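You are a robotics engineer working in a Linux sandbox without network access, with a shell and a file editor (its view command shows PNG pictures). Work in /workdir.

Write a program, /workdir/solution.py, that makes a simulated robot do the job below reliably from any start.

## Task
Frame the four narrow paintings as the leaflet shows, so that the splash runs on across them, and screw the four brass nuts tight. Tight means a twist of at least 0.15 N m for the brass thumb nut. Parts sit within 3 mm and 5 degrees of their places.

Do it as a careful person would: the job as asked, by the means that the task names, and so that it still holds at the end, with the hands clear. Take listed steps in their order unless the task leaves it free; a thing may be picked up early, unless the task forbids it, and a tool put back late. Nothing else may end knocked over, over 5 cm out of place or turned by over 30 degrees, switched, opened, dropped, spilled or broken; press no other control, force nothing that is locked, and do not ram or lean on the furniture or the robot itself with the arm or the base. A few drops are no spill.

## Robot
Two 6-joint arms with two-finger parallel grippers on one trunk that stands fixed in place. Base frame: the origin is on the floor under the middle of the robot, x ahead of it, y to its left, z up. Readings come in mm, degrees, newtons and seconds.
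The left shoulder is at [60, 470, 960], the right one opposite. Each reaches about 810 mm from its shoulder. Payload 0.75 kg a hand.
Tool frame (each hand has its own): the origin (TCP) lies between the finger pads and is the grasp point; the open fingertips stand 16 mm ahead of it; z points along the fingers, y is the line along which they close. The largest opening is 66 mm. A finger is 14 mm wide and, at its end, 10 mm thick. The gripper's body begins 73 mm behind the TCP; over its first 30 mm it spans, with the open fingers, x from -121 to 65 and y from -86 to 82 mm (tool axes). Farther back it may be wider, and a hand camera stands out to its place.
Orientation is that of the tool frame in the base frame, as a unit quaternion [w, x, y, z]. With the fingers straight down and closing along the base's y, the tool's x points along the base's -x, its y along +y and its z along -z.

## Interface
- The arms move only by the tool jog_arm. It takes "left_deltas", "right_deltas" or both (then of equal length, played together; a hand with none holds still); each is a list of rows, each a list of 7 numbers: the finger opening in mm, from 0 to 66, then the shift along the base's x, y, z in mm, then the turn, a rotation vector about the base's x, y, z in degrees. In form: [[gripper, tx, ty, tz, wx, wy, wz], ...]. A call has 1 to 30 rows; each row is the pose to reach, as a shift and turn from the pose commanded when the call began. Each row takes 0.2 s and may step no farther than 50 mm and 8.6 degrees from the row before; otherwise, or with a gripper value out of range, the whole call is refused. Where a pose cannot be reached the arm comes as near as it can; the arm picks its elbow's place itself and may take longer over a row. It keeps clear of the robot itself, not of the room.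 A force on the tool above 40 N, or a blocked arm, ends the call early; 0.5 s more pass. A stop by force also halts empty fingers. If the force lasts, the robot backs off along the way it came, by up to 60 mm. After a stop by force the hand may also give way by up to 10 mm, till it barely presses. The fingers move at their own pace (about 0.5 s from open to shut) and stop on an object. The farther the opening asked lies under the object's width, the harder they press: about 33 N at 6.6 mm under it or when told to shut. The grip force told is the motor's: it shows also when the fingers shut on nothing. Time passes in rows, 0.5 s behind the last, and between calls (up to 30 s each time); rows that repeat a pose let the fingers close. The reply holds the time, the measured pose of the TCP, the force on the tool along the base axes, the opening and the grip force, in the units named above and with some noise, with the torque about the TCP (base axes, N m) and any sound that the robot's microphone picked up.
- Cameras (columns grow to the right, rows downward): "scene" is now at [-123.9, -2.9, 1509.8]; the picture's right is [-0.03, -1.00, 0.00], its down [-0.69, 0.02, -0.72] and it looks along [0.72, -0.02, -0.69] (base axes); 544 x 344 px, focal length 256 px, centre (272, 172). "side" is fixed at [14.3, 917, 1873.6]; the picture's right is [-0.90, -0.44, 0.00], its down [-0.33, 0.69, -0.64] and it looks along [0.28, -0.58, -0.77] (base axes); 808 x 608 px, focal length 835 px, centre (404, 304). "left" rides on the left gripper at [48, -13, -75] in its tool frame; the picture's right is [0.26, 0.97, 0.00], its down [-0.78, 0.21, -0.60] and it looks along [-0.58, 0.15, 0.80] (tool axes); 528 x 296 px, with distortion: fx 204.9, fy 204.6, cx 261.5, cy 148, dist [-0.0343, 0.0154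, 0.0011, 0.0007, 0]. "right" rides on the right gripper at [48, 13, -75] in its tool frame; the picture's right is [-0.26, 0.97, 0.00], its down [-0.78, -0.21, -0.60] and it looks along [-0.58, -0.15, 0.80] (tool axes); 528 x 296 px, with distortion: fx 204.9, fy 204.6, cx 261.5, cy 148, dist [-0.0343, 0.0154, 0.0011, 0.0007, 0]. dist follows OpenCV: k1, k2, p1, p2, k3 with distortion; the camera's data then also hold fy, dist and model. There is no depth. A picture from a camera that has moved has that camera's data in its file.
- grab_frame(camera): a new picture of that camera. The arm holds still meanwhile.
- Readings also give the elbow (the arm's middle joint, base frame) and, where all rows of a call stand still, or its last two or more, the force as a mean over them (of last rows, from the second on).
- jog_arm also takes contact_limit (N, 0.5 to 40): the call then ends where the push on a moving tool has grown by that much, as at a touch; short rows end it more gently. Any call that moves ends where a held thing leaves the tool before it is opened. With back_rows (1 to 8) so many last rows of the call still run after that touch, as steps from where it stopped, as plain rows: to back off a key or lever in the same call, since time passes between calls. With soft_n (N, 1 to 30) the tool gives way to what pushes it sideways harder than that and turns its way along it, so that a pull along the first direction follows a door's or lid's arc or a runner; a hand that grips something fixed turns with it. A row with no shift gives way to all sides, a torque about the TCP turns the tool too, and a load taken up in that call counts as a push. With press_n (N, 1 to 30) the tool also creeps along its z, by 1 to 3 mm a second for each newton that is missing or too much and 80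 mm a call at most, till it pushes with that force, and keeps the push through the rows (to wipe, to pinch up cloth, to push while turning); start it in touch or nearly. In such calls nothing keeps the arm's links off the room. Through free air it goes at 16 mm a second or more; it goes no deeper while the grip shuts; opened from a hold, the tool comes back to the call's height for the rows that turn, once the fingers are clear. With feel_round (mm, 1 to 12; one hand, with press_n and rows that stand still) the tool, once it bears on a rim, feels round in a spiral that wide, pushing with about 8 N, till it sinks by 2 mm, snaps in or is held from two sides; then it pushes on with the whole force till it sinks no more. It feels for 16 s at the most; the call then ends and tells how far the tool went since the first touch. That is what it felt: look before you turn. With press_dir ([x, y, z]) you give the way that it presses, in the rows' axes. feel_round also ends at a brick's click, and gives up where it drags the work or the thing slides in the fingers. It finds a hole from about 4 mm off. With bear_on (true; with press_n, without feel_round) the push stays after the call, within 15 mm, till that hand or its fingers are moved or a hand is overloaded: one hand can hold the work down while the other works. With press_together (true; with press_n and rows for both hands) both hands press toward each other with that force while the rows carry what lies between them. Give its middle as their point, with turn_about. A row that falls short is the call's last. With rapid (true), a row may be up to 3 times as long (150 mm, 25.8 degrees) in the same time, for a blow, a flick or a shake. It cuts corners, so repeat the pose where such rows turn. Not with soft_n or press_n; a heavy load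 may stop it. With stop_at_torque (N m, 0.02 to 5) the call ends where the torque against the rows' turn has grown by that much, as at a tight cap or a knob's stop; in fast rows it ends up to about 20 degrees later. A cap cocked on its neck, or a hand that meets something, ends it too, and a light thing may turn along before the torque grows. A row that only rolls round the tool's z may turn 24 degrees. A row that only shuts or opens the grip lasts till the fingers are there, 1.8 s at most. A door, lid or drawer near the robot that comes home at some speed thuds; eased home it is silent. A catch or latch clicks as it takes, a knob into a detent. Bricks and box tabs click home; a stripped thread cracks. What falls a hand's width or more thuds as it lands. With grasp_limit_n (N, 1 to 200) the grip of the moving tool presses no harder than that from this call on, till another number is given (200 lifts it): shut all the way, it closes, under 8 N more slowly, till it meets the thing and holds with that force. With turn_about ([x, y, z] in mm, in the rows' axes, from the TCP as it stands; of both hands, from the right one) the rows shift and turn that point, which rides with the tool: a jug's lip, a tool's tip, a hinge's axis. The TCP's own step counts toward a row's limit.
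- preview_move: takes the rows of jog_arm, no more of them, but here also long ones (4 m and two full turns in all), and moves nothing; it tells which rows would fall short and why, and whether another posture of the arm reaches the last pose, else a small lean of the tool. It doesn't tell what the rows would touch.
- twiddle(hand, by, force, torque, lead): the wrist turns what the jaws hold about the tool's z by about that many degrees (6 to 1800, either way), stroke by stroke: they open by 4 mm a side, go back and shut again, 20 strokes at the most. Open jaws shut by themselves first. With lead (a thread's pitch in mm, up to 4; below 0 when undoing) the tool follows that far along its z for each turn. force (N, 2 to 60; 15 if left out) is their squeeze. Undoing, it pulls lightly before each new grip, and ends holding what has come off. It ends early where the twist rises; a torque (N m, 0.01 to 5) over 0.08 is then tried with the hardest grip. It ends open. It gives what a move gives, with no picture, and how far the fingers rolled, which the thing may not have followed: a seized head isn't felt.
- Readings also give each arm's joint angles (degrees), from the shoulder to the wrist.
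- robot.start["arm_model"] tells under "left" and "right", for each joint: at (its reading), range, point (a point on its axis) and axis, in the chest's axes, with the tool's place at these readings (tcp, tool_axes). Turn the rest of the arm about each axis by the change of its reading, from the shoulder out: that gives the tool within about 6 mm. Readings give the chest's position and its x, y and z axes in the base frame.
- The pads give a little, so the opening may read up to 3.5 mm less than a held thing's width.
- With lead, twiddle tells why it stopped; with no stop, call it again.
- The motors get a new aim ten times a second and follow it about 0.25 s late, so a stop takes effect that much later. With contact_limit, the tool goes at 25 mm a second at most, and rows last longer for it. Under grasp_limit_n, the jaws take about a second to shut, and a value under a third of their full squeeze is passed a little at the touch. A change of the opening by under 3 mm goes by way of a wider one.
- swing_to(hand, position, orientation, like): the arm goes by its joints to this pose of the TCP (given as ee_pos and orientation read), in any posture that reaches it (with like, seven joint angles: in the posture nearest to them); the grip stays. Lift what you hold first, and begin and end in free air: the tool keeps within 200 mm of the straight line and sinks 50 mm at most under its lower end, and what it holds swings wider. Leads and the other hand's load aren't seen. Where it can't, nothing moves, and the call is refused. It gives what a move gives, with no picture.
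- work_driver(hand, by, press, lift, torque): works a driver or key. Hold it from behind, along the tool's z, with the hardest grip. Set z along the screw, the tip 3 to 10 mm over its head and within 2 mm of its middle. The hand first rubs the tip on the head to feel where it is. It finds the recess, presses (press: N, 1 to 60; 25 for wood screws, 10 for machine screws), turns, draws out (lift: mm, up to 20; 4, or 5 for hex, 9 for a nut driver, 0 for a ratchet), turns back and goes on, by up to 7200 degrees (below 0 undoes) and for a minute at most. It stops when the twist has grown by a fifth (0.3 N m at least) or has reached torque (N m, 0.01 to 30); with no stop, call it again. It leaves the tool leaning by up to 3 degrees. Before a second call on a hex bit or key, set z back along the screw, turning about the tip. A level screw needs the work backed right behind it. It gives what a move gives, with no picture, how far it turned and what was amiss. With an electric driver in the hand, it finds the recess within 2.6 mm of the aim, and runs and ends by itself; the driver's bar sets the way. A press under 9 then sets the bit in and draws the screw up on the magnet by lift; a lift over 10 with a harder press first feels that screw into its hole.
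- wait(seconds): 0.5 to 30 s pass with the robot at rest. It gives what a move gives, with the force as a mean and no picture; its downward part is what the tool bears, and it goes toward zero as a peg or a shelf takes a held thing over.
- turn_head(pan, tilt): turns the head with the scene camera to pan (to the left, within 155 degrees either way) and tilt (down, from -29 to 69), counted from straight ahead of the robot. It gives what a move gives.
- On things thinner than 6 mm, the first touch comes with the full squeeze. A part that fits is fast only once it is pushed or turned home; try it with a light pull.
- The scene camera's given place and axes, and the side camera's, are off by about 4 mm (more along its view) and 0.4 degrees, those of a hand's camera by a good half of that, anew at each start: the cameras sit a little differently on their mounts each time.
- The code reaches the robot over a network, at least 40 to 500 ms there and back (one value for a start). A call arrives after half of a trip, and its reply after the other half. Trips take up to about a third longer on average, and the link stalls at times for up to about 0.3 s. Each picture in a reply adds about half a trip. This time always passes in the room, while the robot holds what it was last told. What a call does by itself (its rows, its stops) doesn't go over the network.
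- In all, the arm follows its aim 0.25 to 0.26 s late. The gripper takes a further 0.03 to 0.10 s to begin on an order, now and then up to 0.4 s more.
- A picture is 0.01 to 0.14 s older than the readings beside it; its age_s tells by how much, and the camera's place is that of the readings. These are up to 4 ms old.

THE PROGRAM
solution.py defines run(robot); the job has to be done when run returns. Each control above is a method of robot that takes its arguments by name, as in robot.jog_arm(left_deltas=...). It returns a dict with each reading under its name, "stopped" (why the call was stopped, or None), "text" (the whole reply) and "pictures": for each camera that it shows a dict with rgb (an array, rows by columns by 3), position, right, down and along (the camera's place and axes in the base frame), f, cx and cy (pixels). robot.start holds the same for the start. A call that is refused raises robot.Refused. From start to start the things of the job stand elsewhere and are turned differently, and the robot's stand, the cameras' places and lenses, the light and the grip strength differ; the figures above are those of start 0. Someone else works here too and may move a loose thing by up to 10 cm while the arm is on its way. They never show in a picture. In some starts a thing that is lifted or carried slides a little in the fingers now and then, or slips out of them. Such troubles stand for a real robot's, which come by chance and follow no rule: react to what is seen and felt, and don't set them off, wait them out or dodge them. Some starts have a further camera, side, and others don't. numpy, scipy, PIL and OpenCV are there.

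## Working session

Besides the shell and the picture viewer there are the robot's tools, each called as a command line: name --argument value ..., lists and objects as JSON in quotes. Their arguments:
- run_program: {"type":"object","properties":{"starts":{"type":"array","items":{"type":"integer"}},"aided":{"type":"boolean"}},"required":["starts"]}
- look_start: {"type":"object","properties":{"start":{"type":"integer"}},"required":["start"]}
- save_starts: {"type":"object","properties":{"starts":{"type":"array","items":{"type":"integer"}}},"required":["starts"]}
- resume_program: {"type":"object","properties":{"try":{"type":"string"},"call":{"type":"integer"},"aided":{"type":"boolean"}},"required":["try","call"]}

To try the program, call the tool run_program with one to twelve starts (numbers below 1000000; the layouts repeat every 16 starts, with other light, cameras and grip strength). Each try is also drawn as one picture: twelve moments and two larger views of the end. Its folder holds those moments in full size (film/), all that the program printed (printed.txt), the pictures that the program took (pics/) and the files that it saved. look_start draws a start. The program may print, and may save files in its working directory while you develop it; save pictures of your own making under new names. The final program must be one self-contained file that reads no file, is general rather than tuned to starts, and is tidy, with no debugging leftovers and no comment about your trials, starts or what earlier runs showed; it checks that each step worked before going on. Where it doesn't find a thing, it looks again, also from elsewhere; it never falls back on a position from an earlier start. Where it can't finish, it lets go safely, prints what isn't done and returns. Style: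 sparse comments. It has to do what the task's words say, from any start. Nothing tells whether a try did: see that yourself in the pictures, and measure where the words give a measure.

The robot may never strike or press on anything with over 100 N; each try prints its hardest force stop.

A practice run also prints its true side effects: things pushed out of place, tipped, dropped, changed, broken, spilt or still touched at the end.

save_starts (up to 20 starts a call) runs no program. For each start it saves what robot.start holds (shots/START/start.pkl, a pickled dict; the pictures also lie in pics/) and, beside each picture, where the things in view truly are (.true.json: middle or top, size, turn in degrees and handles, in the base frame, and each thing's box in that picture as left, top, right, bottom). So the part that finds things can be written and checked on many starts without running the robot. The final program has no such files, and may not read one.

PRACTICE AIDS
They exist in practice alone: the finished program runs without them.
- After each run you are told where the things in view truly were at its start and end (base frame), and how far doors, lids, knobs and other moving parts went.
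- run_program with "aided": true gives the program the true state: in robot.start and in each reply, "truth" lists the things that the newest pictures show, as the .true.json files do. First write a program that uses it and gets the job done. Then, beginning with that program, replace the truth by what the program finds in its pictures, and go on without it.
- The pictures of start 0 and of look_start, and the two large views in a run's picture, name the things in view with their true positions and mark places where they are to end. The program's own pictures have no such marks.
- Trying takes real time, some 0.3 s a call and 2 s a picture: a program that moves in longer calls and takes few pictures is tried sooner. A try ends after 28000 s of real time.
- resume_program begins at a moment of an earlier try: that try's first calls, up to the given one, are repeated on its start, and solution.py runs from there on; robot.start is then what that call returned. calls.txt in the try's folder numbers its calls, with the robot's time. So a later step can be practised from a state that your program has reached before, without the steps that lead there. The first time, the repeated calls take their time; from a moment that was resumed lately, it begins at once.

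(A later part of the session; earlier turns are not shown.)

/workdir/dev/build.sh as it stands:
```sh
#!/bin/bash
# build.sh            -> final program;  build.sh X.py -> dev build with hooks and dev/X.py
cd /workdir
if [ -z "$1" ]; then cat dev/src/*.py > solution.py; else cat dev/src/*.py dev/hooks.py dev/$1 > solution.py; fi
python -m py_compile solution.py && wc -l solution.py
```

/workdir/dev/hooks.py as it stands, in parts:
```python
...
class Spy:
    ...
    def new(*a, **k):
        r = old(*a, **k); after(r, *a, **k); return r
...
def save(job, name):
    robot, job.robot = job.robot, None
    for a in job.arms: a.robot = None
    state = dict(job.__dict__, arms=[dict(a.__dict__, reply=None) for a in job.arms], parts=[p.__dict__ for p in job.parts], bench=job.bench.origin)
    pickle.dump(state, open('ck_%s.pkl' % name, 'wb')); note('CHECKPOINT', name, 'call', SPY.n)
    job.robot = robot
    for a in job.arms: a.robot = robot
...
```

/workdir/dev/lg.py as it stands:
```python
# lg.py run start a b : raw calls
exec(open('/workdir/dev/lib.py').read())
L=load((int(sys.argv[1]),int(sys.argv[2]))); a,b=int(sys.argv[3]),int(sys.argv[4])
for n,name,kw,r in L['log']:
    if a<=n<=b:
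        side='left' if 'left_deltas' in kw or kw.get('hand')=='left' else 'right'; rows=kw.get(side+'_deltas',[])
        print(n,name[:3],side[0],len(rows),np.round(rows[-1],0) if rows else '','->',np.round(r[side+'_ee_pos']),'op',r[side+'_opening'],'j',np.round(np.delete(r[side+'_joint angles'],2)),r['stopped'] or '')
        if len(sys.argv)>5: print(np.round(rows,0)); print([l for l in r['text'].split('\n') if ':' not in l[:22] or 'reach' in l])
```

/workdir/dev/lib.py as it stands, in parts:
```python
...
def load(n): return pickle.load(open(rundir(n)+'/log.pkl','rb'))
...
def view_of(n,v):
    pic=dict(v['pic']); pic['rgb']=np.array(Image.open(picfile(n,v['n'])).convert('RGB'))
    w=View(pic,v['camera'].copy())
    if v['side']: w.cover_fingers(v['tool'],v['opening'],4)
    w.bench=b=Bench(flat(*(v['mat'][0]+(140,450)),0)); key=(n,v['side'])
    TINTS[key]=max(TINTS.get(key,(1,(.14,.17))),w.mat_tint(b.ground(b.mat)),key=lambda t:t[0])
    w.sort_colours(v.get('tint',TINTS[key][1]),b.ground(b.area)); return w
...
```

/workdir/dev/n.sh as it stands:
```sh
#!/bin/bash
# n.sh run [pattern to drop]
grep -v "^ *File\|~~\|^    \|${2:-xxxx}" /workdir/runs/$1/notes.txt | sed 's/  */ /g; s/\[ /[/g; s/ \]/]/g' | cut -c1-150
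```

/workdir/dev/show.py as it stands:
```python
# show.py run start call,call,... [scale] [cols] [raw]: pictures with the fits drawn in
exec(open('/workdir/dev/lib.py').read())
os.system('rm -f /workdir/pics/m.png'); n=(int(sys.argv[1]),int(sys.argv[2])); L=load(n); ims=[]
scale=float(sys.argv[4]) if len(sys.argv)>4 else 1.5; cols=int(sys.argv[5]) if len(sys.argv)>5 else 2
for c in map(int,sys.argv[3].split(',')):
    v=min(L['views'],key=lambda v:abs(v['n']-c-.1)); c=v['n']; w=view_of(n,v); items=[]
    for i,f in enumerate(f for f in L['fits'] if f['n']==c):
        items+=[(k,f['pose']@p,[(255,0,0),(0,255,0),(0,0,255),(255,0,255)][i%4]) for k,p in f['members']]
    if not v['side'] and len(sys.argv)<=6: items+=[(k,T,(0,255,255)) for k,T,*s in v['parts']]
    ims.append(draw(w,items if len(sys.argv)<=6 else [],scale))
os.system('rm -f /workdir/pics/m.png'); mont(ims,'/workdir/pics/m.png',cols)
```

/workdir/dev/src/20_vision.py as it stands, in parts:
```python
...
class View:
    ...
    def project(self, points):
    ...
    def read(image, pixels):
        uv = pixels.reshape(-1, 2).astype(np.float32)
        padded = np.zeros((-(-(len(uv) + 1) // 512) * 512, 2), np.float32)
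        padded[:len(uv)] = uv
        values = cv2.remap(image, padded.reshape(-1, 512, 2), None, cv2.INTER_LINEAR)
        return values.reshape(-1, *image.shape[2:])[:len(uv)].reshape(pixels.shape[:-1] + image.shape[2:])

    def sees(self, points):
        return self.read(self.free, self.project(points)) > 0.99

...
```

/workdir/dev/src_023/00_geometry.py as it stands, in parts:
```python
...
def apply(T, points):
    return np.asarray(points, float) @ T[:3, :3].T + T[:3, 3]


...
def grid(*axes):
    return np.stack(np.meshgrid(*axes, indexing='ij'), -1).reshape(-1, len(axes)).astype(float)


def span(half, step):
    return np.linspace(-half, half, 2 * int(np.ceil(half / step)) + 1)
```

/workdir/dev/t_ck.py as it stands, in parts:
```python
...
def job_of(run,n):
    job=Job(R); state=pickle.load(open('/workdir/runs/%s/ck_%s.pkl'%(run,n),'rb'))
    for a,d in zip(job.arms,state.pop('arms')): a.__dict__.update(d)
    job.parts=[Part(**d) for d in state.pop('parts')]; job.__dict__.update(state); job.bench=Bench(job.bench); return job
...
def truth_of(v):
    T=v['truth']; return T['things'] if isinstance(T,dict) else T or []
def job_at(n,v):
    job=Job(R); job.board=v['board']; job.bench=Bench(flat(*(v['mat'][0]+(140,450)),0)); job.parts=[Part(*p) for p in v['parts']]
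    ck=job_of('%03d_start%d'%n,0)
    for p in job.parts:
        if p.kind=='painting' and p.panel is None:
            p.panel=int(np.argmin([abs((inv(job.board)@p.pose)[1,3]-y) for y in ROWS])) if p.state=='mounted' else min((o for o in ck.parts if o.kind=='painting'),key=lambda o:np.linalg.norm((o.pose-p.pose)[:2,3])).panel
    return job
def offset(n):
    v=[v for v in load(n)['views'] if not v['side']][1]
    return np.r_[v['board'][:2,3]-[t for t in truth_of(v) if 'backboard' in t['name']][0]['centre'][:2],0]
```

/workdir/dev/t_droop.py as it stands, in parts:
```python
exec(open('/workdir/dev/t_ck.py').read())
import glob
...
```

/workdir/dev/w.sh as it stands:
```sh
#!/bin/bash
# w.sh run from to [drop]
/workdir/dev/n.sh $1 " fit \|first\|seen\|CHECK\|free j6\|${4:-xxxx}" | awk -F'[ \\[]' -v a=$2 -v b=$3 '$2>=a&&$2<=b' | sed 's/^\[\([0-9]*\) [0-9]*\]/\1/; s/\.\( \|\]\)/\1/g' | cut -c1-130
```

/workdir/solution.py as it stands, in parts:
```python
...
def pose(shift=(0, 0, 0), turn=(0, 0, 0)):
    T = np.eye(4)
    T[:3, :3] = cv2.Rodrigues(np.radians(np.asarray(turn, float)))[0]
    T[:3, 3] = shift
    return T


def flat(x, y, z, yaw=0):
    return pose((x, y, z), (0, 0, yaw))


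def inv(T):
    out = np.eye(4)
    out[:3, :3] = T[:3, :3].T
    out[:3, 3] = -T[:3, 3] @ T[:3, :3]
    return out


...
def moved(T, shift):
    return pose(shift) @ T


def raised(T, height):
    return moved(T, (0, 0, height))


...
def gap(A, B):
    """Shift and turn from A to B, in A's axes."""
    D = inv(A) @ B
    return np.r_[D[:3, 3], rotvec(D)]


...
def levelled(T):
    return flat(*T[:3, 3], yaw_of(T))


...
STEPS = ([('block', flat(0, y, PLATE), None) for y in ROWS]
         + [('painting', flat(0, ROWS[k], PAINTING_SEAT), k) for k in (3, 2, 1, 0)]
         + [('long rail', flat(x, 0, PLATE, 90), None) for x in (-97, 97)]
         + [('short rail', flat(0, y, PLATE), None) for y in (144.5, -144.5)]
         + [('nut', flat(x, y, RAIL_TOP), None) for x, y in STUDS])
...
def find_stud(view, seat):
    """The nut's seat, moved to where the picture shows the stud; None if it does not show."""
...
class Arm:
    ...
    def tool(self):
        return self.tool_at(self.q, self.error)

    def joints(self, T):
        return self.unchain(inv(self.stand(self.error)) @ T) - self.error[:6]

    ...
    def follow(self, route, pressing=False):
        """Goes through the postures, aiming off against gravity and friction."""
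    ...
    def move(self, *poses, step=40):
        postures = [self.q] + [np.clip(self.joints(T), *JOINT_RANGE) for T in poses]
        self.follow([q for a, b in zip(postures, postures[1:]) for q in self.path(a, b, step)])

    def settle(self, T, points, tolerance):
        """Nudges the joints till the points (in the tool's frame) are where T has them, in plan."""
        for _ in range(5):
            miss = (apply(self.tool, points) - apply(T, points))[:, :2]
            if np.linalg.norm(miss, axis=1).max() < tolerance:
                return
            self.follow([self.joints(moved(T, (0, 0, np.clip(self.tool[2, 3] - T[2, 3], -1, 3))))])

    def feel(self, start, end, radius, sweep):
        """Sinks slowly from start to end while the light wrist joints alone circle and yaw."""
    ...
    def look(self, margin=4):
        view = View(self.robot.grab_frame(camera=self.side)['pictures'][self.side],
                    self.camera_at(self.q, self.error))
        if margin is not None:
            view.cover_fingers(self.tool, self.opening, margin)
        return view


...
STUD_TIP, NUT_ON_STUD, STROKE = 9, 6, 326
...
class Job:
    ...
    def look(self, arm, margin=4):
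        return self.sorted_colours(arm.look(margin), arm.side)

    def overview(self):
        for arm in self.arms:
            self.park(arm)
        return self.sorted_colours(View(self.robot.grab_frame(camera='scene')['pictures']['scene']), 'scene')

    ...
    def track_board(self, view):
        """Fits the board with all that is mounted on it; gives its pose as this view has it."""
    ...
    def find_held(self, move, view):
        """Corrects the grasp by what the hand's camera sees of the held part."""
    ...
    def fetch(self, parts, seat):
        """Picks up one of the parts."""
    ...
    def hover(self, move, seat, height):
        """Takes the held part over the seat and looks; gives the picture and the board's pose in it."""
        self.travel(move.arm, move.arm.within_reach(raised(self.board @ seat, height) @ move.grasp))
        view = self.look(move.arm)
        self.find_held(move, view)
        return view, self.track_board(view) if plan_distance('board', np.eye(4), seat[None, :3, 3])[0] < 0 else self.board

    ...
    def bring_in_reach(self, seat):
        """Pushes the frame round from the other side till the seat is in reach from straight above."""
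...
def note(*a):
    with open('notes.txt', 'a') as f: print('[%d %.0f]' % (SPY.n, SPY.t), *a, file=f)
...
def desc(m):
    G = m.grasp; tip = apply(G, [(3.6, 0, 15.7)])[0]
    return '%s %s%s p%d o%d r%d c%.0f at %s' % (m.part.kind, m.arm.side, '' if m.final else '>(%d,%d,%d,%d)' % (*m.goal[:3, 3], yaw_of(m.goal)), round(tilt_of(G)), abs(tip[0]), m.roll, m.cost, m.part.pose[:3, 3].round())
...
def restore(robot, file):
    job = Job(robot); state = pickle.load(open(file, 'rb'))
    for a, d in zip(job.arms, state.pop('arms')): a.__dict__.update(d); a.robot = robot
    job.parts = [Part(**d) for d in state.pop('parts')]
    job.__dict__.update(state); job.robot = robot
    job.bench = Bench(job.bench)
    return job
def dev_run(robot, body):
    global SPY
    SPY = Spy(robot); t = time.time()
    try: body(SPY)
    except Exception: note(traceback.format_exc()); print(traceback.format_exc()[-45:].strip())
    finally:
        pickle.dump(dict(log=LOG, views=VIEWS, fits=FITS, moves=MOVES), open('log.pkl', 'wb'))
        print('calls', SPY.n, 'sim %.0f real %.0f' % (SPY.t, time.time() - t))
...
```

```bash
cd /workdir; cat dev/tr.py | head -20; python dev/tr.py 27 106 100 600 painting | tail -14 | cut -c1-160; dev/w.sh 027_start106 490 540 "face\|roll" | cut -c1-100 | head -30
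```

```text
# tr.py run start a b [kind]: changes in the truth between views
exec(open('/workdir/dev/lib.py').read())
n=(int(sys.argv[1]),int(sys.argv[2])); L=load(n); a,b=int(sys.argv[3]),int(sys.argv[4]); last=None
for v in L['views']:
    T=v['truth']; T=T['things'] if isinstance(T,dict) else T or []
    T=[t for t in T if len(sys.argv)<6 or sys.argv[5] in t['name']]
    if last and a<=v['n']<=b:
        ch=[t for t in T if not any(u['name']==t['name'] and abs(np.array(u['centre'])-t['centre']).max()<2.5 and abs(u['tilt']-t['tilt'])<2 for u in last)]
        if ch: print(v['n'],(v['side'] or 's')[0],'; '.join('%s %d %d %d y%d t%d'%(KIND[t['name']],*t['centre'],t['yaw'],t['tilt']) for t in ch))
    last=T
240 l painting 404 91 780 y-90 t1
242 l painting 406 90 767 y-90 t4
244 l painting 405 90 763 y-90 t1
256 l painting 402 90 763 y-92 t0; painting 399 24 763 y-92 t0; painting 397 -40 763 y-92 t0; painting 394 -105 763 y-92 t1
263 l painting 393 -103 763 y-93 t2
277 l painting 401 86 763 y-92 t0; painting 398 21 763 y-92 t0; painting 395 -44 763 y-92 t0
305 r painting 401 83 769 y-93 t6; painting 402 18 763 y-93 t0; painting 398 -47 763 y-93 t0; painting 396 -112 763 y-92 t0
340 l painting 399 83 772 y-92 t9
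347 l painting 400 82 769 y-93 t6
375 r painting 393 -113 763 y-94 t0
405 l painting 397 85 769 y-93 t6; painting 399 19 763 y-93 t0; painting 391 -110 763 y-93 t0
443 r painting 397 85 769 y-94 t6; painting 391 -110 763 y-94 t0
501 l painting 393 89 769 y-93 t6; painting 396 24 763 y-93 t0; painting 393 -41 763 y-93 t0; painting 390 -105 763 y-93 t0
512 l painting 392 95 769 y-91 t6; painting 397 30 763 y-91 t0; painting 395 -35 763 y-92 t0; painting 393 -100 763 y-92 t0
508 STOP jog_arm stopped in row 18 (left hand): the held thing left the tool; the commanded pose is 
512 put [1.3 -0.5 -4.2 0 0.1 0] m0.80 0.79 []
512 TROUBLE the left arm stopped in row 18 (left hand): the held thing left the tool; the commanded 
524 put [1.2 -0.6 -4.2 0 0 0] m0.59 0.56 []
524 TROUBLE the frame is not where it was
530 frame [398 -2 746 -1] 0.56 [394 -1 747] m0.89
537 put [1.7 0 -4.3 -0 0.1 -0] m0.65 0.63 []
537 TROUBLE the frame is not where it was
```

```bash
cd /workdir; dev/w.sh 027_start106 248 268 "face\|=> True" | tr '\n' ';'; echo; python dev/tr.py 27 106 250 345 long | cut -c1-100 | tr '\n' ';'; echo; python dev/lg.py 27 106 503 524 | cut -c1-150; python dev/show.py 27 106 256,263,293,347,515,522 1 3 raw
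```

```text
248 put [0.2 0.5 0.8 0 -0.1 -0] m0.97 0.92 [];248 plan long rail left p20 o114 r0 c4 at [551 -2 746];250 plan long rail left p20 o114 r0 c4 at [550 -3 747];254 grip 19.4 [1.5 0.6 0.4];258 > -0.3 -1.5 33.3 2.4 40.4 m0.98;262 d;263 > -0.8 -0.7 26.5 -0.3 35.4 m0.99;264 d;265 > -1.2 -1.0 25.2 2.0 33.9 m0.98;266 d;267 > -1.1 0.2 21.7 8.4 20.5 m0.97;268 d;
256 l long rail 308 -28 799 y-89 t9;258 l long rail 308 -2 790 y-89 t3;263 l long rail 307 -1 786 y-90 t2;269 l long rail 309 -4 779 y-90 t3;277 l long rail 306 -8 771 y-90 t8;283 r long rail 307 -8 764 y-90 t0;305 r long rail 310 -10 764 y-90 t0;323 l long rail 303 -10 825 y-93 t0;325 l long rail 301 -8 808 y-93 t3;330 l long rail 300 -8 796 y-94 t3;332 l long rail 303 -9 796 y-93 t3;334 l long rail 303 -10 790 y-93 t2;336 l long rail 303 -9 778 y-93 t2;338 l long rail 304 -10 769 y-93 t2;340 l long rail 304 -10 765 y-93 t1;
503 jog l 4 [25. -1.  1. 21.  0.  0.  1.] -> [500. 120. 812.] op 24.7 j [ 40.  52.  56.  -3.  72. 152.] 
504 swi l 0  -> [499. 120. 811.] op 24.7 j [ 40.  52.  56.  -3.  72. 152.] 
505 jog l 6 [ 40.   2.   1. -20.  -1.  -0.  11.] -> [500. 122. 796.] op 40.4 j [ 40.  52.  57.  -4.  69. 163.] 
506 jog l 3 [40.  0. -0. -0. -0.  0. -0.] -> [502. 120. 798.] op 40.4 j [ 40.  52.  56.  -4.  70. 163.] 
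507 jog l 4 [ 0.  0.  0.  0.  0.  0. -0.] -> [502. 120. 799.] op 19.8 j [ 40.  52.  56.  -4.  69. 163.] 
508 jog l 23 [  0.   0.   0.   0.   3.   0. -40.] -> [499. 116. 800.] op 0.1 j [ 40.  52.  56.  -3.  70. 131.] stopped in row 18 (left hand): the held
509 jog l 2 [5. 0. 0. 0. 0. 0. 0.] -> [498. 116. 800.] op 5.9 j [ 40.  52.  56.  -3.  70. 131.] 
510 jog l 4 [ 5. -0.  0. 21. -0. -0.  0.] -> [497. 116. 816.] op 5.9 j [ 40.  51.  56.  -3.  72. 131.] 
511 jog l 6 [ 66.   1. -19.  82.   0.  -1.   1.] -> [502.  96. 896.] op 66.1 j [ 42.  53.  37.  -4.  89. 133.] 
513 jog l 2 [66.  0.  0.  0.  0.  0.  0.] -> [502.  96. 897.] op 66.1 j [ 42.  52.  38.  -4.  89. 133.] 
514 jog l 4 [66. -0.  1. 16.  0.  0.  1.] -> [502.  96. 913.] op 66.1 j [ 42.  53.  33.  -4.  93. 133.] 
515 jog l 8 [  66. -195.  367.   18.    7.    4.  -71.] -> [310. 461. 944.] op 66.1 j [  5. -17. 131.  -4.  64.  28.] 
516 jog l 8 [ 66. -60. 114.  10.   2.   4. -21.] -> [246. 574. 958.] op 66.1 j [-26. -26. 135.  -4.  68. -26.] 
517 swi l 0  -> [245. 575. 959.] op 66.1 j [-26. -26. 135.  -4.  69. -25.] 
518 jog l 4 [  40.  110. -189.  -51.   -4.   -5.   51.] -> [351. 389. 909.] op 40.1 j [ 17.  -4. 125.  -4.  57.  69.] 
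519 jog l 12 [  40.  141. -255.  -56.   -7.   -3.   72.] -> [496. 133. 844.] op 40.1 j [ 39.  46.  61.  -4.  72. 163.] 
521 jog l 2 [45.  0.  0.  0.  0.  0.  0.] -> [497. 134. 844.] op 45.2 j [ 39.  46.  61.  -4.  72. 163.] 
522 jog l 4 [45.  0.  0. 24. -0. -0.  0.] -> [497. 134. 865.] op 45.2 j [ 39.  44.  59.  -4.  75. 163.] 
523 jog l 5 [ 66.  12. -20.  38.   0.   0.   1.] -> [511. 114. 902.] op 65.9 j [ 40.  50.  40.  -4.  88. 164.] 
```

View /workdir/pics/m.png

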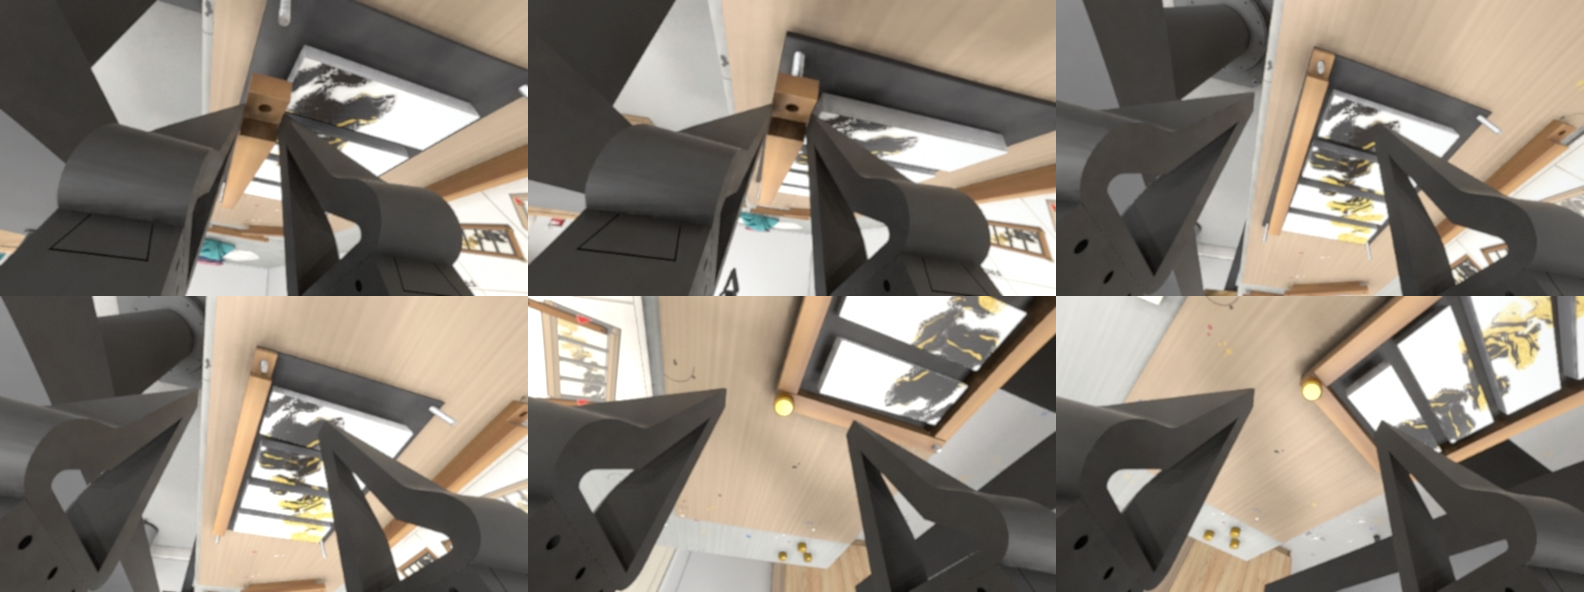

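```bash
cd /workdir; grep "^\[355 \|^\[365 \|^\[353 " runs/027_start104/notes.txt | grep fit | sort -k6 -r | awk '{c[$1]++; if (c[$1]<=4) print}' | cut -c1-130; for s in 103 107 108 109 100; do grep -h pushed runs/027_start$s/notes.txt | sed 's/^\[\([0-9]*\) [0-9]*\] pushed/\1/' | tr '\n' ';' | cut -c1-400; echo; done; python dev/show.py 27 104 353,355,365 1 3 raw; cp pics/m.png pics/m1.png;  python dev/show.py 27 108 355,361,380 1 3 raw; python -c "
from PIL import Image
a,b=Image.open('pics/m1.png'),Image.open('pics/m.png'); m=Image.new('RGB',(a.size[0],a.size[1]*2)); m.paste(a,(0,0)); m.paste(b,(0,a.size[1])); m.save('pics/m.png')"
```

```text
[355 699]   fit board m 0.91 e 0.51 n 774 d [ 1.  -5.6  0.1 -0.1 -0.2  2.7] sd [0.3 0.2 0.2 0.1 0.2 0.2]
[355 699]   fit board m 0.91 e 0.31 n 769 d [ 4.1  0.2 -0.1 -0.2  0.  -1. ] sd [0.4 0.2 0.2 0.1 0.2 0.2]
[355 699]   fit board m 0.91 e 0.31 n 769 d [ 4.1  0.2 -0.1 -0.2  0.  -1. ] sd [0.4 0.2 0.2 0.1 0.2 0.2]
[355 699]   fit board m 0.90 e 0.59 n 787 d [-6.1 -5.7 -0.2 -0.1 -0.5  2.5] sd [0.4 0.2 0.2 0.1 0.2 0.2]
[365 770]   fit board m 0.85 e 0.63 n 774 d [ 0.7 -4.7 -0.3 -0.2 -0.3  1.7] sd [0.4 0.2 0.3 0.1 0.2 0.2]
[365 770]   fit board m 0.85 e 0.62 n 757 d [ 0.6  1.3 -0.4 -0.2 -0.1 -0.1] sd [0.4 0.2 0.2 0.1 0.2 0.2]
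[365 770]   fit board m 0.85 e 0.62 n 757 d [ 0.6  1.3 -0.4 -0.2 -0.1 -0.1] sd [0.4 0.2 0.2 0.1 0.2 0.2]
[365 770]   fit board m 0.84 e 0.65 n 771 d [ 0.5  1.2 -0.3 -0.3 -0.3  1.7] sd [0.4 0.2 0.3 0.1 0.2 0.2]
396 [404. -43.] 1.1 lack -0.4;398 [404. -41.] 1.4 lack -2.3;

436 [402.  82.] -1.8 lack 21.7;438 [403.  76.] -3.2 lack 14.0;440 [404.  71.] -4.6 lack 6.5;442 [404.  65.] -6.0 lack -0.5;444 [405.  62.] -6.6 lack -3.7;

358 [412. -99.] 1.5 lack 29.4;360 [413. -94.] 2.5 lack 23.2;362 [414. -89.] 3.5 lack 17.3;364 [414. -84.] 4.4 lack 11.5;366 [414. -79.] 5.2 lack 5.3;368 [414. -73.] 6.1 lack -1.1;370 [414. -72.] 6.3 lack -2.6;

398 [453.  43.] -0.3 lack 0.1;400 [455.  45.] 0.2 lack -1.0;402 [455.  47.] 1.0 lack -4.3;486 [456.  40.] -0.6 lack 34.3;488 [457.  35.] -1.7 lack 29.1;490 [458.  30.] -2.7 lack 23.8;492 [459.  26.] -3.5 lack 19.9;494 [459.  22.] -4.3 lack 15.6;496 [460.  19.] -4.9 lack 12.6;498 [460.  16.] -5.7 lack 7.9;500 [459.  11.] -6.6 lack 2.2;502 [460.   8.] -6.8 lack 0.8;504 [460.   7.] -7.0 lack -0.4;
```

View /workdir/pics/m.png

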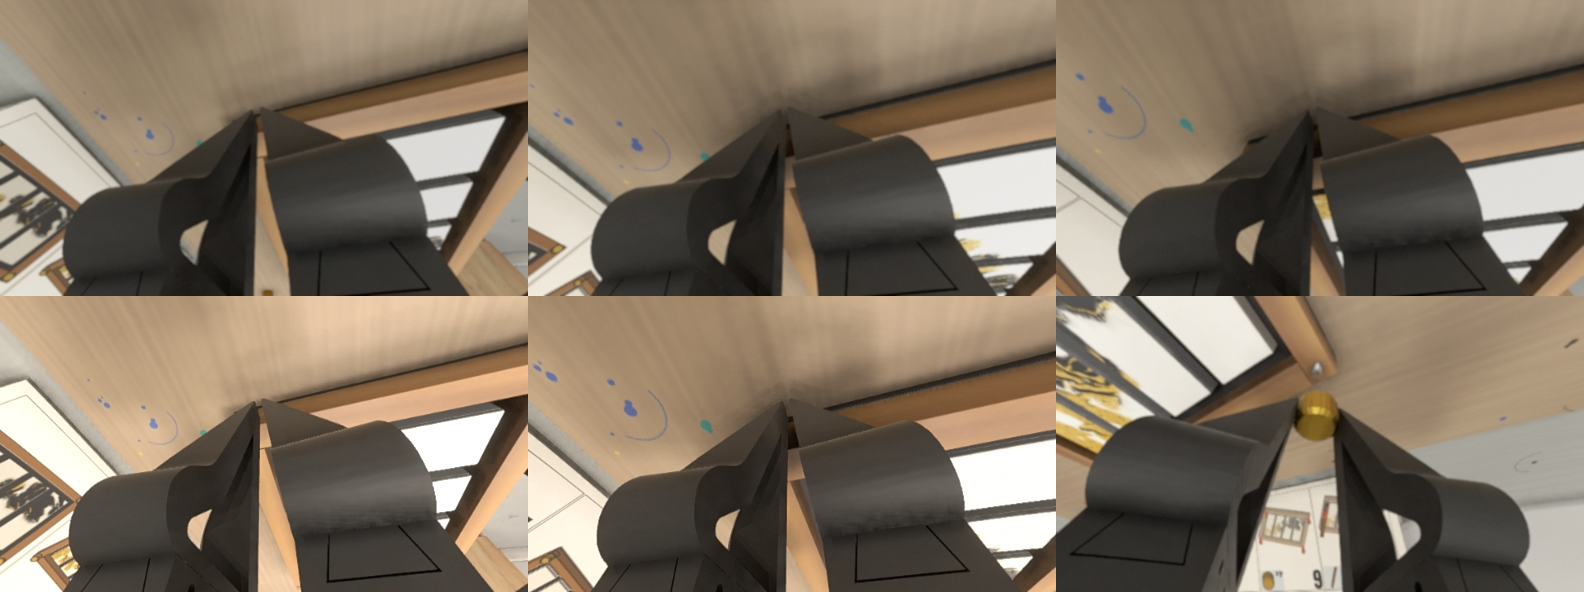

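```bash
cd /workdir; cat dev/lib.py | cut -c1-220; cat > dev/t_brass.py <<'E'
exec(open('/workdir/dev/t_ck.py').read())
import glob
rows=[]
for d in sorted(glob.glob('/workdir/runs/027_start*')):
    s=int(d.split('start')[1]); n=(27,s); L=load(n); N=[];P=[]
    for v in L['views']:
        if not v['side'] or v['board'] is None or v['n']<300: continue
        F=[f for f in L['fits'] if f['n']==v['n'] and f['members'][0][0]=='nut' and len(f['members'])==1]
        if not F: continue
        w=view_of(n,v); job=job_at(n,v); tint=v['tint']
        red,yellow=w.tone[...,0]-tint[0],w.tone[...,1]-tint[1]; golden=(yellow-red).astype(np.float32)
        b=max(F,key=lambda f:f['match'])
        pts=grid(*[span(6,3)]*3)
        c=apply(b['pose'],(0,0,8))
        true=[t for t in truth_of(v) if 'nut' in t['name'] and np.linalg.norm(np.array(t['centre'])+offset(n)-c)<12]
        if true and b['match']>.5: N.append(np.percentile(w.read(golden,w.project(c+pts)),[25,50,80]))
        for p in job.parts:
            if p.kind=='painting' and p.state=='mounted' and not any(q.state=='staged' for q in job.parts):
                C=apply(p.pose,grid(span(66,11),span(18,9),[24])); C=C[w.sees(C)&(np.linalg.norm(C-w.eye,axis=1)<260)]
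                if len(C):
                    g=np.percentile(w.read(golden,w.project(C[:,None]+pts)),[25,50,80],axis=1).T; P.append(g[g[:,2].argmax()])
    N,P=np.array(N),np.array(P)
    print(s,len(N),'nut p50 min/5/50',np.percentile(N[:,1],[0,5,50]).round(2) if len(N) else '','p80',np.percentile(N[:,2],[0,5,50]).round(2) if len(N) else '','| paint p50 90/max',np.percentile(P[:,1],[90,100]).round(2) if len(P) else '','p80',np.percentile(P[:,2],[90,100]).round(2) if len(P) else '')
E
python dev/t_brass.py
```

```text
import glob,pickle,json,sys,os
from PIL import Image
exec(''.join(open(f).read() for f in sorted(glob.glob('/workdir/dev/src/*.py'))))
np.set_printoptions(precision=2,suppress=True,linewidth=200)
sys.path.insert(0,'/workdir/dev'); from mont import mont
KIND={'frame backboard':'board','mounting block':'block','narrow painting':'painting','long frame rail':'long rail','short frame rail':'short rail','brass thumb nut':'nut'}
def rundir(n): return '/workdir/runs/%03d_start%d'%n
def load(n): return pickle.load(open(rundir(n)+'/log.pkl','rb'))
TINTS={}
def view_of(n,v):
    pic=dict(v['pic']); pic['rgb']=np.array(Image.open(picfile(n,v['n'])).convert('RGB'))
    w=View(pic,v['camera'].copy())
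    if v['side']: w.cover_fingers(v['tool'],v['opening'],4)
    w.bench=b=Bench(flat(*(v['mat'][0]+(140,450)),0)); key=(n,v['side'])
    TINTS[key]=max(TINTS.get(key,(1,(.14,.17))),w.mat_tint(b.ground(b.mat)),key=lambda t:t[0])
    w.sort_colours(v.get('tint',TINTS[key][1]),b.ground(b.area)); return w
def draw(w,items,scale=2,gamma=.8):
    a=cv2.resize((255*(w.rgb/255)**gamma).astype(np.uint8),None,fx=scale,fy=scale,interpolation=cv2.INTER_CUBIC)
    for kind,T,col in items:
        sh=SHAPES.get(kind,FINGERTIP)
        for k,e in sh.outline(apply(inv(T),w.eye)):
            P=apply(T,e[:,:3])
            for u in w.project(P[w.sees(P)]): cv2.circle(a,tuple(int(x) for x in np.round((u+.5)*scale-.5)),0 if scale<2 else 1,col,-1)
    return Image.fromarray(a)
def things(s):
    th={}
    for f in glob.glob(f'/workdir/shots/{s%16}/pics/*.true.json'):
        for t in json.load(open(f))['things']: th[(t['name'],tuple(t['centre']))]=t
    return list(th.values())
def true_parts(s,board):
    T=things(s); b=[t for t in T if 'board' in t['name']][0]['centre']; out=[]
    for t in T:
        k=KIND[t['name']]
        out.append((k,board@flat(t['centre'][0]-b[0],t['centre'][1]-b[1],t['centre'][2]-t['size'][2]/2-746 if not t['tilt'] else t['centre'][2]-SHAPES[k].height/2-746,t['yaw']+90*(k in('painting','board'))),t['tilt']))
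    return out
RUNS10=[(10,s) for s in (19,22,23,24,27,29)]
class Ax:
    C=dict(k=(0,0,0),c=(0,190,190),y=(200,170,0),r=(255,0,0),m=(255,0,255),b=(0,0,255),g=(0,160,0))
    def __init__(s,xr,yr,w=520,h=400,step=(.2,.2)):
        s.a=np.full((h,w,3),255,np.uint8); s.xr,s.yr,s.w,s.h=xr,yr,w,h
        for x in np.arange(np.ceil(xr[0]/step[0])*step[0],xr[1],step[0]): u=s.uv(x,0)[0]; cv2.line(s.a,(u,0),(u,h),(215,)*3); cv2.putText(s.a,'%g'%round(x,3),(u,h-3),0,.35,(0,0,0))
        for y in np.arange(np.ceil(yr[0]/step[1])*step[1],yr[1],step[1]): v=s.uv(0,y)[1]; cv2.line(s.a,(0,v),(w,v),(215,)*3); cv2.putText(s.a,'%g'%round(y,3),(0,v),0,.35,(0,0,0))
    def uv(s,x,y): return int((x-s.xr[0])/(s.xr[1]-s.xr[0])*s.w),int((s.yr[1]-y)/(s.yr[1]-s.yr[0])*s.h)
    def plot(s,X,Y,c='k',r=1):
        for x,y in zip(X,Y): cv2.circle(s.a,s.uv(x,y),r,s.C[c],-1)
    def im(s): return Image.fromarray(s.a)

@functools.cache
def _pics(n):
    files=sorted((f for f in glob.glob(rundir(n)+'/pics/*.png') or glob.glob('/workdir/data/%03d_start%d/*.png'%n) if not os.path.basename(f).startswith('000')),key=lambda f:int(os.path.basename(f).split('_')[0]))
    calls=[v['n'] for v in load(n)['views']]
    return dict(zip(calls,files[-len(calls):]))
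def picfile(n,call): return _pics(n)[call]
100 15 nut p50 min/5/50 [0.57 0.71 0.79] p80 [0.64 0.74 0.81] | paint p50 90/max [0.7  0.91] p80 [0.81 0.99]
102 0 nut p50 min/5/50  p80  | paint p50 90/max  p80 
103 23 nut p50 min/5/50 [0.07 0.65 0.77] p80 [0.42 0.71 0.79] | paint p50 90/max [0.67 0.82] p80 [0.75 0.97]
104 0 nut p50 min/5/50  p80  | paint p50 90/max [0.62 0.68] p80 [0.66 0.72]
105 16 nut p50 min/5/50 [0.76 0.77 0.8 ] p80 [0.77 0.79 0.82] | paint p50 90/max [0.85 0.89] p80 [0.88 1.03]
106 12 nut p50 min/5/50 [0.32 0.32 0.38] p80 [0.42 0.43 0.47] | paint p50 90/max [0.16 0.43] p80 [0.23 0.52]
107 18 nut p50 min/5/50 [0.71 0.72 0.78] p80 [0.74 0.74 0.8 ] | paint p50 90/max [0.7  0.94] p80 [0.73 1.02]
108 18 nut p50 min/5/50 [0.72 0.76 0.83] p80 [0.78 0.79 0.86] | paint p50 90/max [0.85 0.95] p80 [0.9  1.03]
109 12 nut p50 min/5/50 [0.48 0.63 0.77] p80 [0.61 0.7  0.79] | paint p50 90/max [0.73 0.88] p80 [0.78 0.89]
110 6 nut p50 min/5/50 [0.24 0.25 0.72] p80 [0.56 0.58 0.79] | paint p50 90/max [0.59 0.6 ] p80 [0.67 0.68]
111 19 nut p50 min/5/50 [0.72 0.74 0.8 ] p80 [0.78 0.78 0.81] | paint p50 90/max [0.74 0.98] p80 [0.78 1.02]
97 4 nut p50 min/5/50 [0.82 0.82 0.85] p80 [0.83 0.83 0.89] | paint p50 90/max [0.51 0.92] p80 [0.63 0.98]
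```

```bash
cd /workdir; cp -r dev/src dev/src_027
cat > dev/p_h.py <<'E'
import os, base64
CKS = __CKS__
def truth(word, near):
    T = SPY.truth; T = T['things'] if isinstance(T, dict) else T or []
    t = min((t for t in T if word in t['name']), key=lambda t: np.linalg.norm(np.array(t['centre']) - near))
    return t
def tr(job, near):
    n, b = truth('nut', near), truth('backboard', near)
    return 'nut %s t%d y%d board %s y%d t%d' % (np.array(n['centre']).astype(int), n['tilt'], n['yaw'], np.array(b['centre']).astype(int), b['yaw'], b['tilt'])
def trial(job, move, seat, off, feel):
    arm = move.arm
    at = lambda height, aside=0: raised(goal, height) @ move.grasp @ pose((off[0], off[1] + aside, 0))
    height = lambda: (inv(goal) @ arm.tool @ inv(move.grasp))[2, 3]
    view, board = job.hover(move, seat, 50)
    stud = find_stud(view, board @ seat)
    goal = board @ seat if stud is None else stud
    arm.move(at(STUD_TIP + 6, 6 - off[1])); arm.move(at(STUD_TIP - 7, 6 - off[1]), step=4)
    rim, ray = height(), view.eye - goal[:3, 3]
    goal = moved(goal, np.clip(rim - STUD_TIP, -4, 4) * ray / ray[2] * (1, 1, 0))
    arm.move(at(rim + 4, 6), at(rim + 4))
    arm.settle(at(rim + 3), apply(inv(move.grasp), np.zeros((1, 3))), 0.6)
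    arm.move(at(rim - 7), step=4)
    down = rim - height(); felt = None
    if feel and down < 1.8:
        arm.move(at(rim + 1.5)); arm.feel(at(rim + 1.5), at(rim - 7), 2, 0); felt = rim - height()
    before = move.grasp.copy(); view = job.look(arm); job.find_held(move, view)
    slid = gap(inv(before), inv(move.grasp)); slid[:3] = (inv(move.grasp) - inv(before))[:3, 3]
    try: seen = job.track_board(view); rel = inv(arm.tool)[:3, :3] @ (move.part.pose - seen @ seat)[:3, 3]
    except Trouble: rel = np.zeros(3)
    note('TRIAL', off, 'rim %.1f down %.1f' % (rim, down), 'felt %.1f' % felt if felt is not None else '', 'slid', slid[:5].round(1), 'rel', rel.round(1), tr(job, arm.tool[:3, 3]))
    return goal, rim, rim - height()
def body(robot):
    name, blob = min(CKS, key=lambda c: abs(c[0] - robot.start['time']))[1:]
    open('ck_in.pkl', 'wb').write(base64.b64decode(blob)); job = restore(robot, 'ck_in.pkl'); save(job, 0)
    job.overview()
    seat = STEPS[12][1]
    job.bring_in_reach(seat)
    nuts = [p for p in job.parts if p.kind == 'nut' and p.state == 'loose' and np.linalg.norm(np.array(truth('nut', p.pose[:3, 3])['centre'])[:2] - p.pose[:2, 3]) < 22]
    job.fetch(nuts, seat); move = job.move; arm = move.arm; note('MOVE', desc(move))
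    seat = inv(job.board) @ move.goal
    for off in [(0, 0), (2, 0), (-2, 0), (3, 0), (-3, 0), (0, 2), (0, -2), (4.5, 0), (-4.5, 0), (0, 3.5), (0, -3.5), (6, 0), (-6, 0), (0, 0), (8, 0), (-8, 0)]:
        trial(job, move, seat, off, True)
    for angle in (30, 60, 100, 160):
        for _ in range(3):
            goal, rim, down = trial(job, move, seat, (0, 0), True)
            if down > 1.8: break
        if abs(arm.q[5] * 1) > 900: break
        P = raised(levelled(arm.tool @ inv(move.grasp)), -4); G = inv(levelled(arm.tool @ inv(move.grasp))) @ arm.tool
        way = [arm.joints(P @ flat(0, 0, 0, -a) @ G) for a in np.linspace(0, angle, angle // 10 + 1)]
        arm.follow(way, pressing=True); job.look(arm); note('TURNED', angle, arm.tool[:3, 3].round(1), 'j6 %.0f' % arm.q[5], tr(job, arm.tool[:3, 3]))
        arm.move(raised(arm.tool, 6)); job.look(arm); note('PULLED', arm.tool[:3, 3].round(1), 'op %.1f' % arm.opening, np.round(arm.reply[arm.side + '_contact_force']), tr(job, arm.tool[:3, 3]))
        if truth('nut', arm.tool[:3, 3])['centre'][2] < 792 or truth('backboard', arm.tool[:3, 3])['tilt'] > 0 or truth('backboard', arm.tool[:3, 3])['centre'][2] > 765: break
def run(robot): dev_run(robot, body)
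E
cat > dev/cks.py <<'E'
# cks.py body.py n run_dir ... : dev build with several checkpoints
import sys,base64,os,re
os.system('/workdir/dev/build.sh %s >/dev/null'%sys.argv[1]); C=[]
for run in sys.argv[3:]:
    l=[l for l in open('/workdir/runs/%s/notes.txt'%run) if 'CHECKPOINT %s '%sys.argv[2] in l][0]; print(run,l.strip())
    C.append((float(re.match(r'\[\d+ (\d+)',l)[1]),run,base64.b64encode(open('/workdir/runs/%s/ck_%s.pkl'%(run,sys.argv[2]),'rb').read())))
s=open('/workdir/solution.py').read().replace('__CKS__',repr(C)); open('/workdir/solution.py','w').write(s)
E
python dev/cks.py p_h.py 12 027_start97 027_start110 027_start111; python -c "import solution"; sed -n '379,383p' runs/027_start97/calls.txt | cut -c1-100
```

```text
027_start97 [381 678] CHECKPOINT 12 call 381
027_start110 [424 844] CHECKPOINT 12 call 424
027_start111 [374 686] CHECKPOINT 12 call 374
379 676.1 s jog_arm
380 678.0 s jog_arm
381 678.2 s grab_frame
382 684.0 s jog_arm
383 686.3 s jog_arm
```

resume_program --try "027_start97" --call 381 --aided true

```text
start 97: the program ran to its end; ended at 799 s after 65 calls; force stops 0; side effects: fr cap1 is still touched; picture: runs/028_start97/film.png
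truly, at the start (base frame, mm): frame backboard middle [403.0, -5.0, 765.0], turned -90.0 degrees; mounting block middle [313.0, -260.0, 753.0], turned -90.0 degrees; narrow painting middle [489.0, 270.0, 754.0], turned 0.0 degrees; mounting block middle [428.0, -320.0, 753.0], turned 2.0 degrees; narrow painting middle [301.0, 248.0, 754.0], turned -12.0 degrees; mounting block middle [459.0, -510.0, 751.0], turned -121.0 degrees; narrow painting middle [630.0, 299.0, 754.0], turned -152.0 degrees; mounting block middle [584.0, -256.0, 753.0], turned 119.0 degrees; narrow painting middle [406.0, 270.0, 754.0], turned 0.0 degrees; long frame rail middle [552.0, -5.0, 758.0], turned -90.0 degrees; short frame rail middle [423.0, -368.0, 758.0], turned 0.0 degrees; long frame rail middle [602.0, -5.0, 758.0], turned -90.0 degrees; short frame rail middle [423.0, -420.0, 758.0], turned 0.0 degrees; brass thumb nut middle [629.0, 415.0, 754.0], turned -162.0 degrees; brass thumb nut middle [420.0, 471.0, 748.0], turned -59.0 degrees; brass thumb nut middle [369.0, 470.0, 748.0], turned 47.0 degrees
truly, at the end (base frame, mm): frame backboard middle [402.0, -1.0, 783.0], turned -87.0 degrees; mounting block middle [397.0, 96.0, 789.0], turned 3.0 degrees; narrow painting middle [397.0, 95.0, 792.0], turned -87.0 degrees; mounting block middle [400.0, 31.0, 781.0], turned 3.0 degrees; narrow painting middle [400.0, 31.0, 785.0], turned -87.0 degrees; mounting block middle [403.0, -33.0, 774.0], turned -177.0 degrees; narrow painting middle [403.0, -34.0, 777.0], turned -87.0 degrees; mounting block middle [406.0, -98.0, 766.0], turned -177.0 degrees; narrow painting middle [406.0, -98.0, 770.0], turned -88.0 degrees; long frame rail middle [304.0, -6.0, 782.0], turned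 -87.0 degrees; short frame rail middle [408.0, -145.0, 765.0], turned 3.0 degrees; long frame rail middle [499.0, 4.0, 782.0], turned -87.0 degrees; short frame rail middle [394.0, 142.0, 799.0], turned -177.0 degrees; brass thumb nut middle [629.0, 415.0, 754.0], turned -162.0 degrees; brass thumb nut middle [492.0, 144.0, 824.0], turned -103.0 degrees; brass thumb nut middle [369.0, 470.0, 748.0], turned 47.0 degrees
h>.FrameMoved: the frame is not where it was
calls 65 sim 799 real 501
```

```bash
cd /workdir; grep -h "TRIAL\|MOVE\|TURNED\|PULLED" runs/028_start97/notes.txt | cut -c1-200; python dev/tr.py 28 97 0 70 | grep -o "^[0-9]* [lrs]\|nut [^;]*\|board [^;]*" | tr '\n' ' '
```

```text
[9 690] MOVE nut left p1 o1 r0 c2 at [422. 477. 739.]
[18 704] TRIAL (0, 0) rim 6.2 down 1.9  slid [-0.2  0.2 -0.6  0.2 -0.1] rel [-2.  -0.5 -4.8] nut [500 140 792] t1 y-102 board [405  -5 765] y-89 t0
[27 716] TRIAL (2, 0) rim 5.2 down 2.0  slid [ 0.1  0.2 -1.1  0.2  0.2] rel [ 0.9 -0.2 -6.5] nut [497 143 793] t2 y-102 board [405  -6 765] y-89 t0
[34 734] TRIAL (-2, 0) rim 5.9 down 4.6  slid [ 0.7  0.1 -1.1  0.1  0.1] rel [-2.6  0.2 -2.6] nut [501 140 790] t0 y-102 board [405  -5 765] y-89 t0
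[43 752] TRIAL (3, 0) rim 4.3 down 1.1 felt 2.3 slid [ 0.2 -0.1 -2.  -0.   0.4] rel [ 1.4 -0.5 -6.1] nut [494 145 793] t5 y-101 board [404  -5 765] y-89 t0
[53 774] TRIAL (-3, 0) rim 4.6 down 2.9  slid [ 0.7  0.1 -0.6  0.   0.1] rel [-2.9  0.1 -2.2] nut [498 142 790] t0 y-101 board [404  -5 765] y-89 t0
[63 794] TRIAL (0, 2) rim 5.7 down 1.2 felt 6.0 slid [ 0.5  0.  -2.1  0.1  0.4] rel [-1.6  0.8 -2.9] nut [496 144 790] t0 y-102 board [403  -3 765] y-88 t0
11 l nut 501 138 834 y-103 t0 18 l nut 500 140 792 y-102 t1 20 l nut 498 142 837 y-103 t1 27 l nut 497 143 793 y-102 t2 29 l nut 499 143 838 y-101 t2 34 l nut 501 140 790 y-102 t0 36 l nut 499 142 836 y-102 t1 43 l nut 494 145 793 y-101 t5 45 l nut 497 145 837 y-99 t5 53 l nut 498 142 790 y-101 t0 55 l nut 496 143 838 y-102 t0 63 l nut 496 144 790 y-102 t0 65 l board 402 -1 783 y-87 t7 nut 492 144 824 y-103 t7 
```

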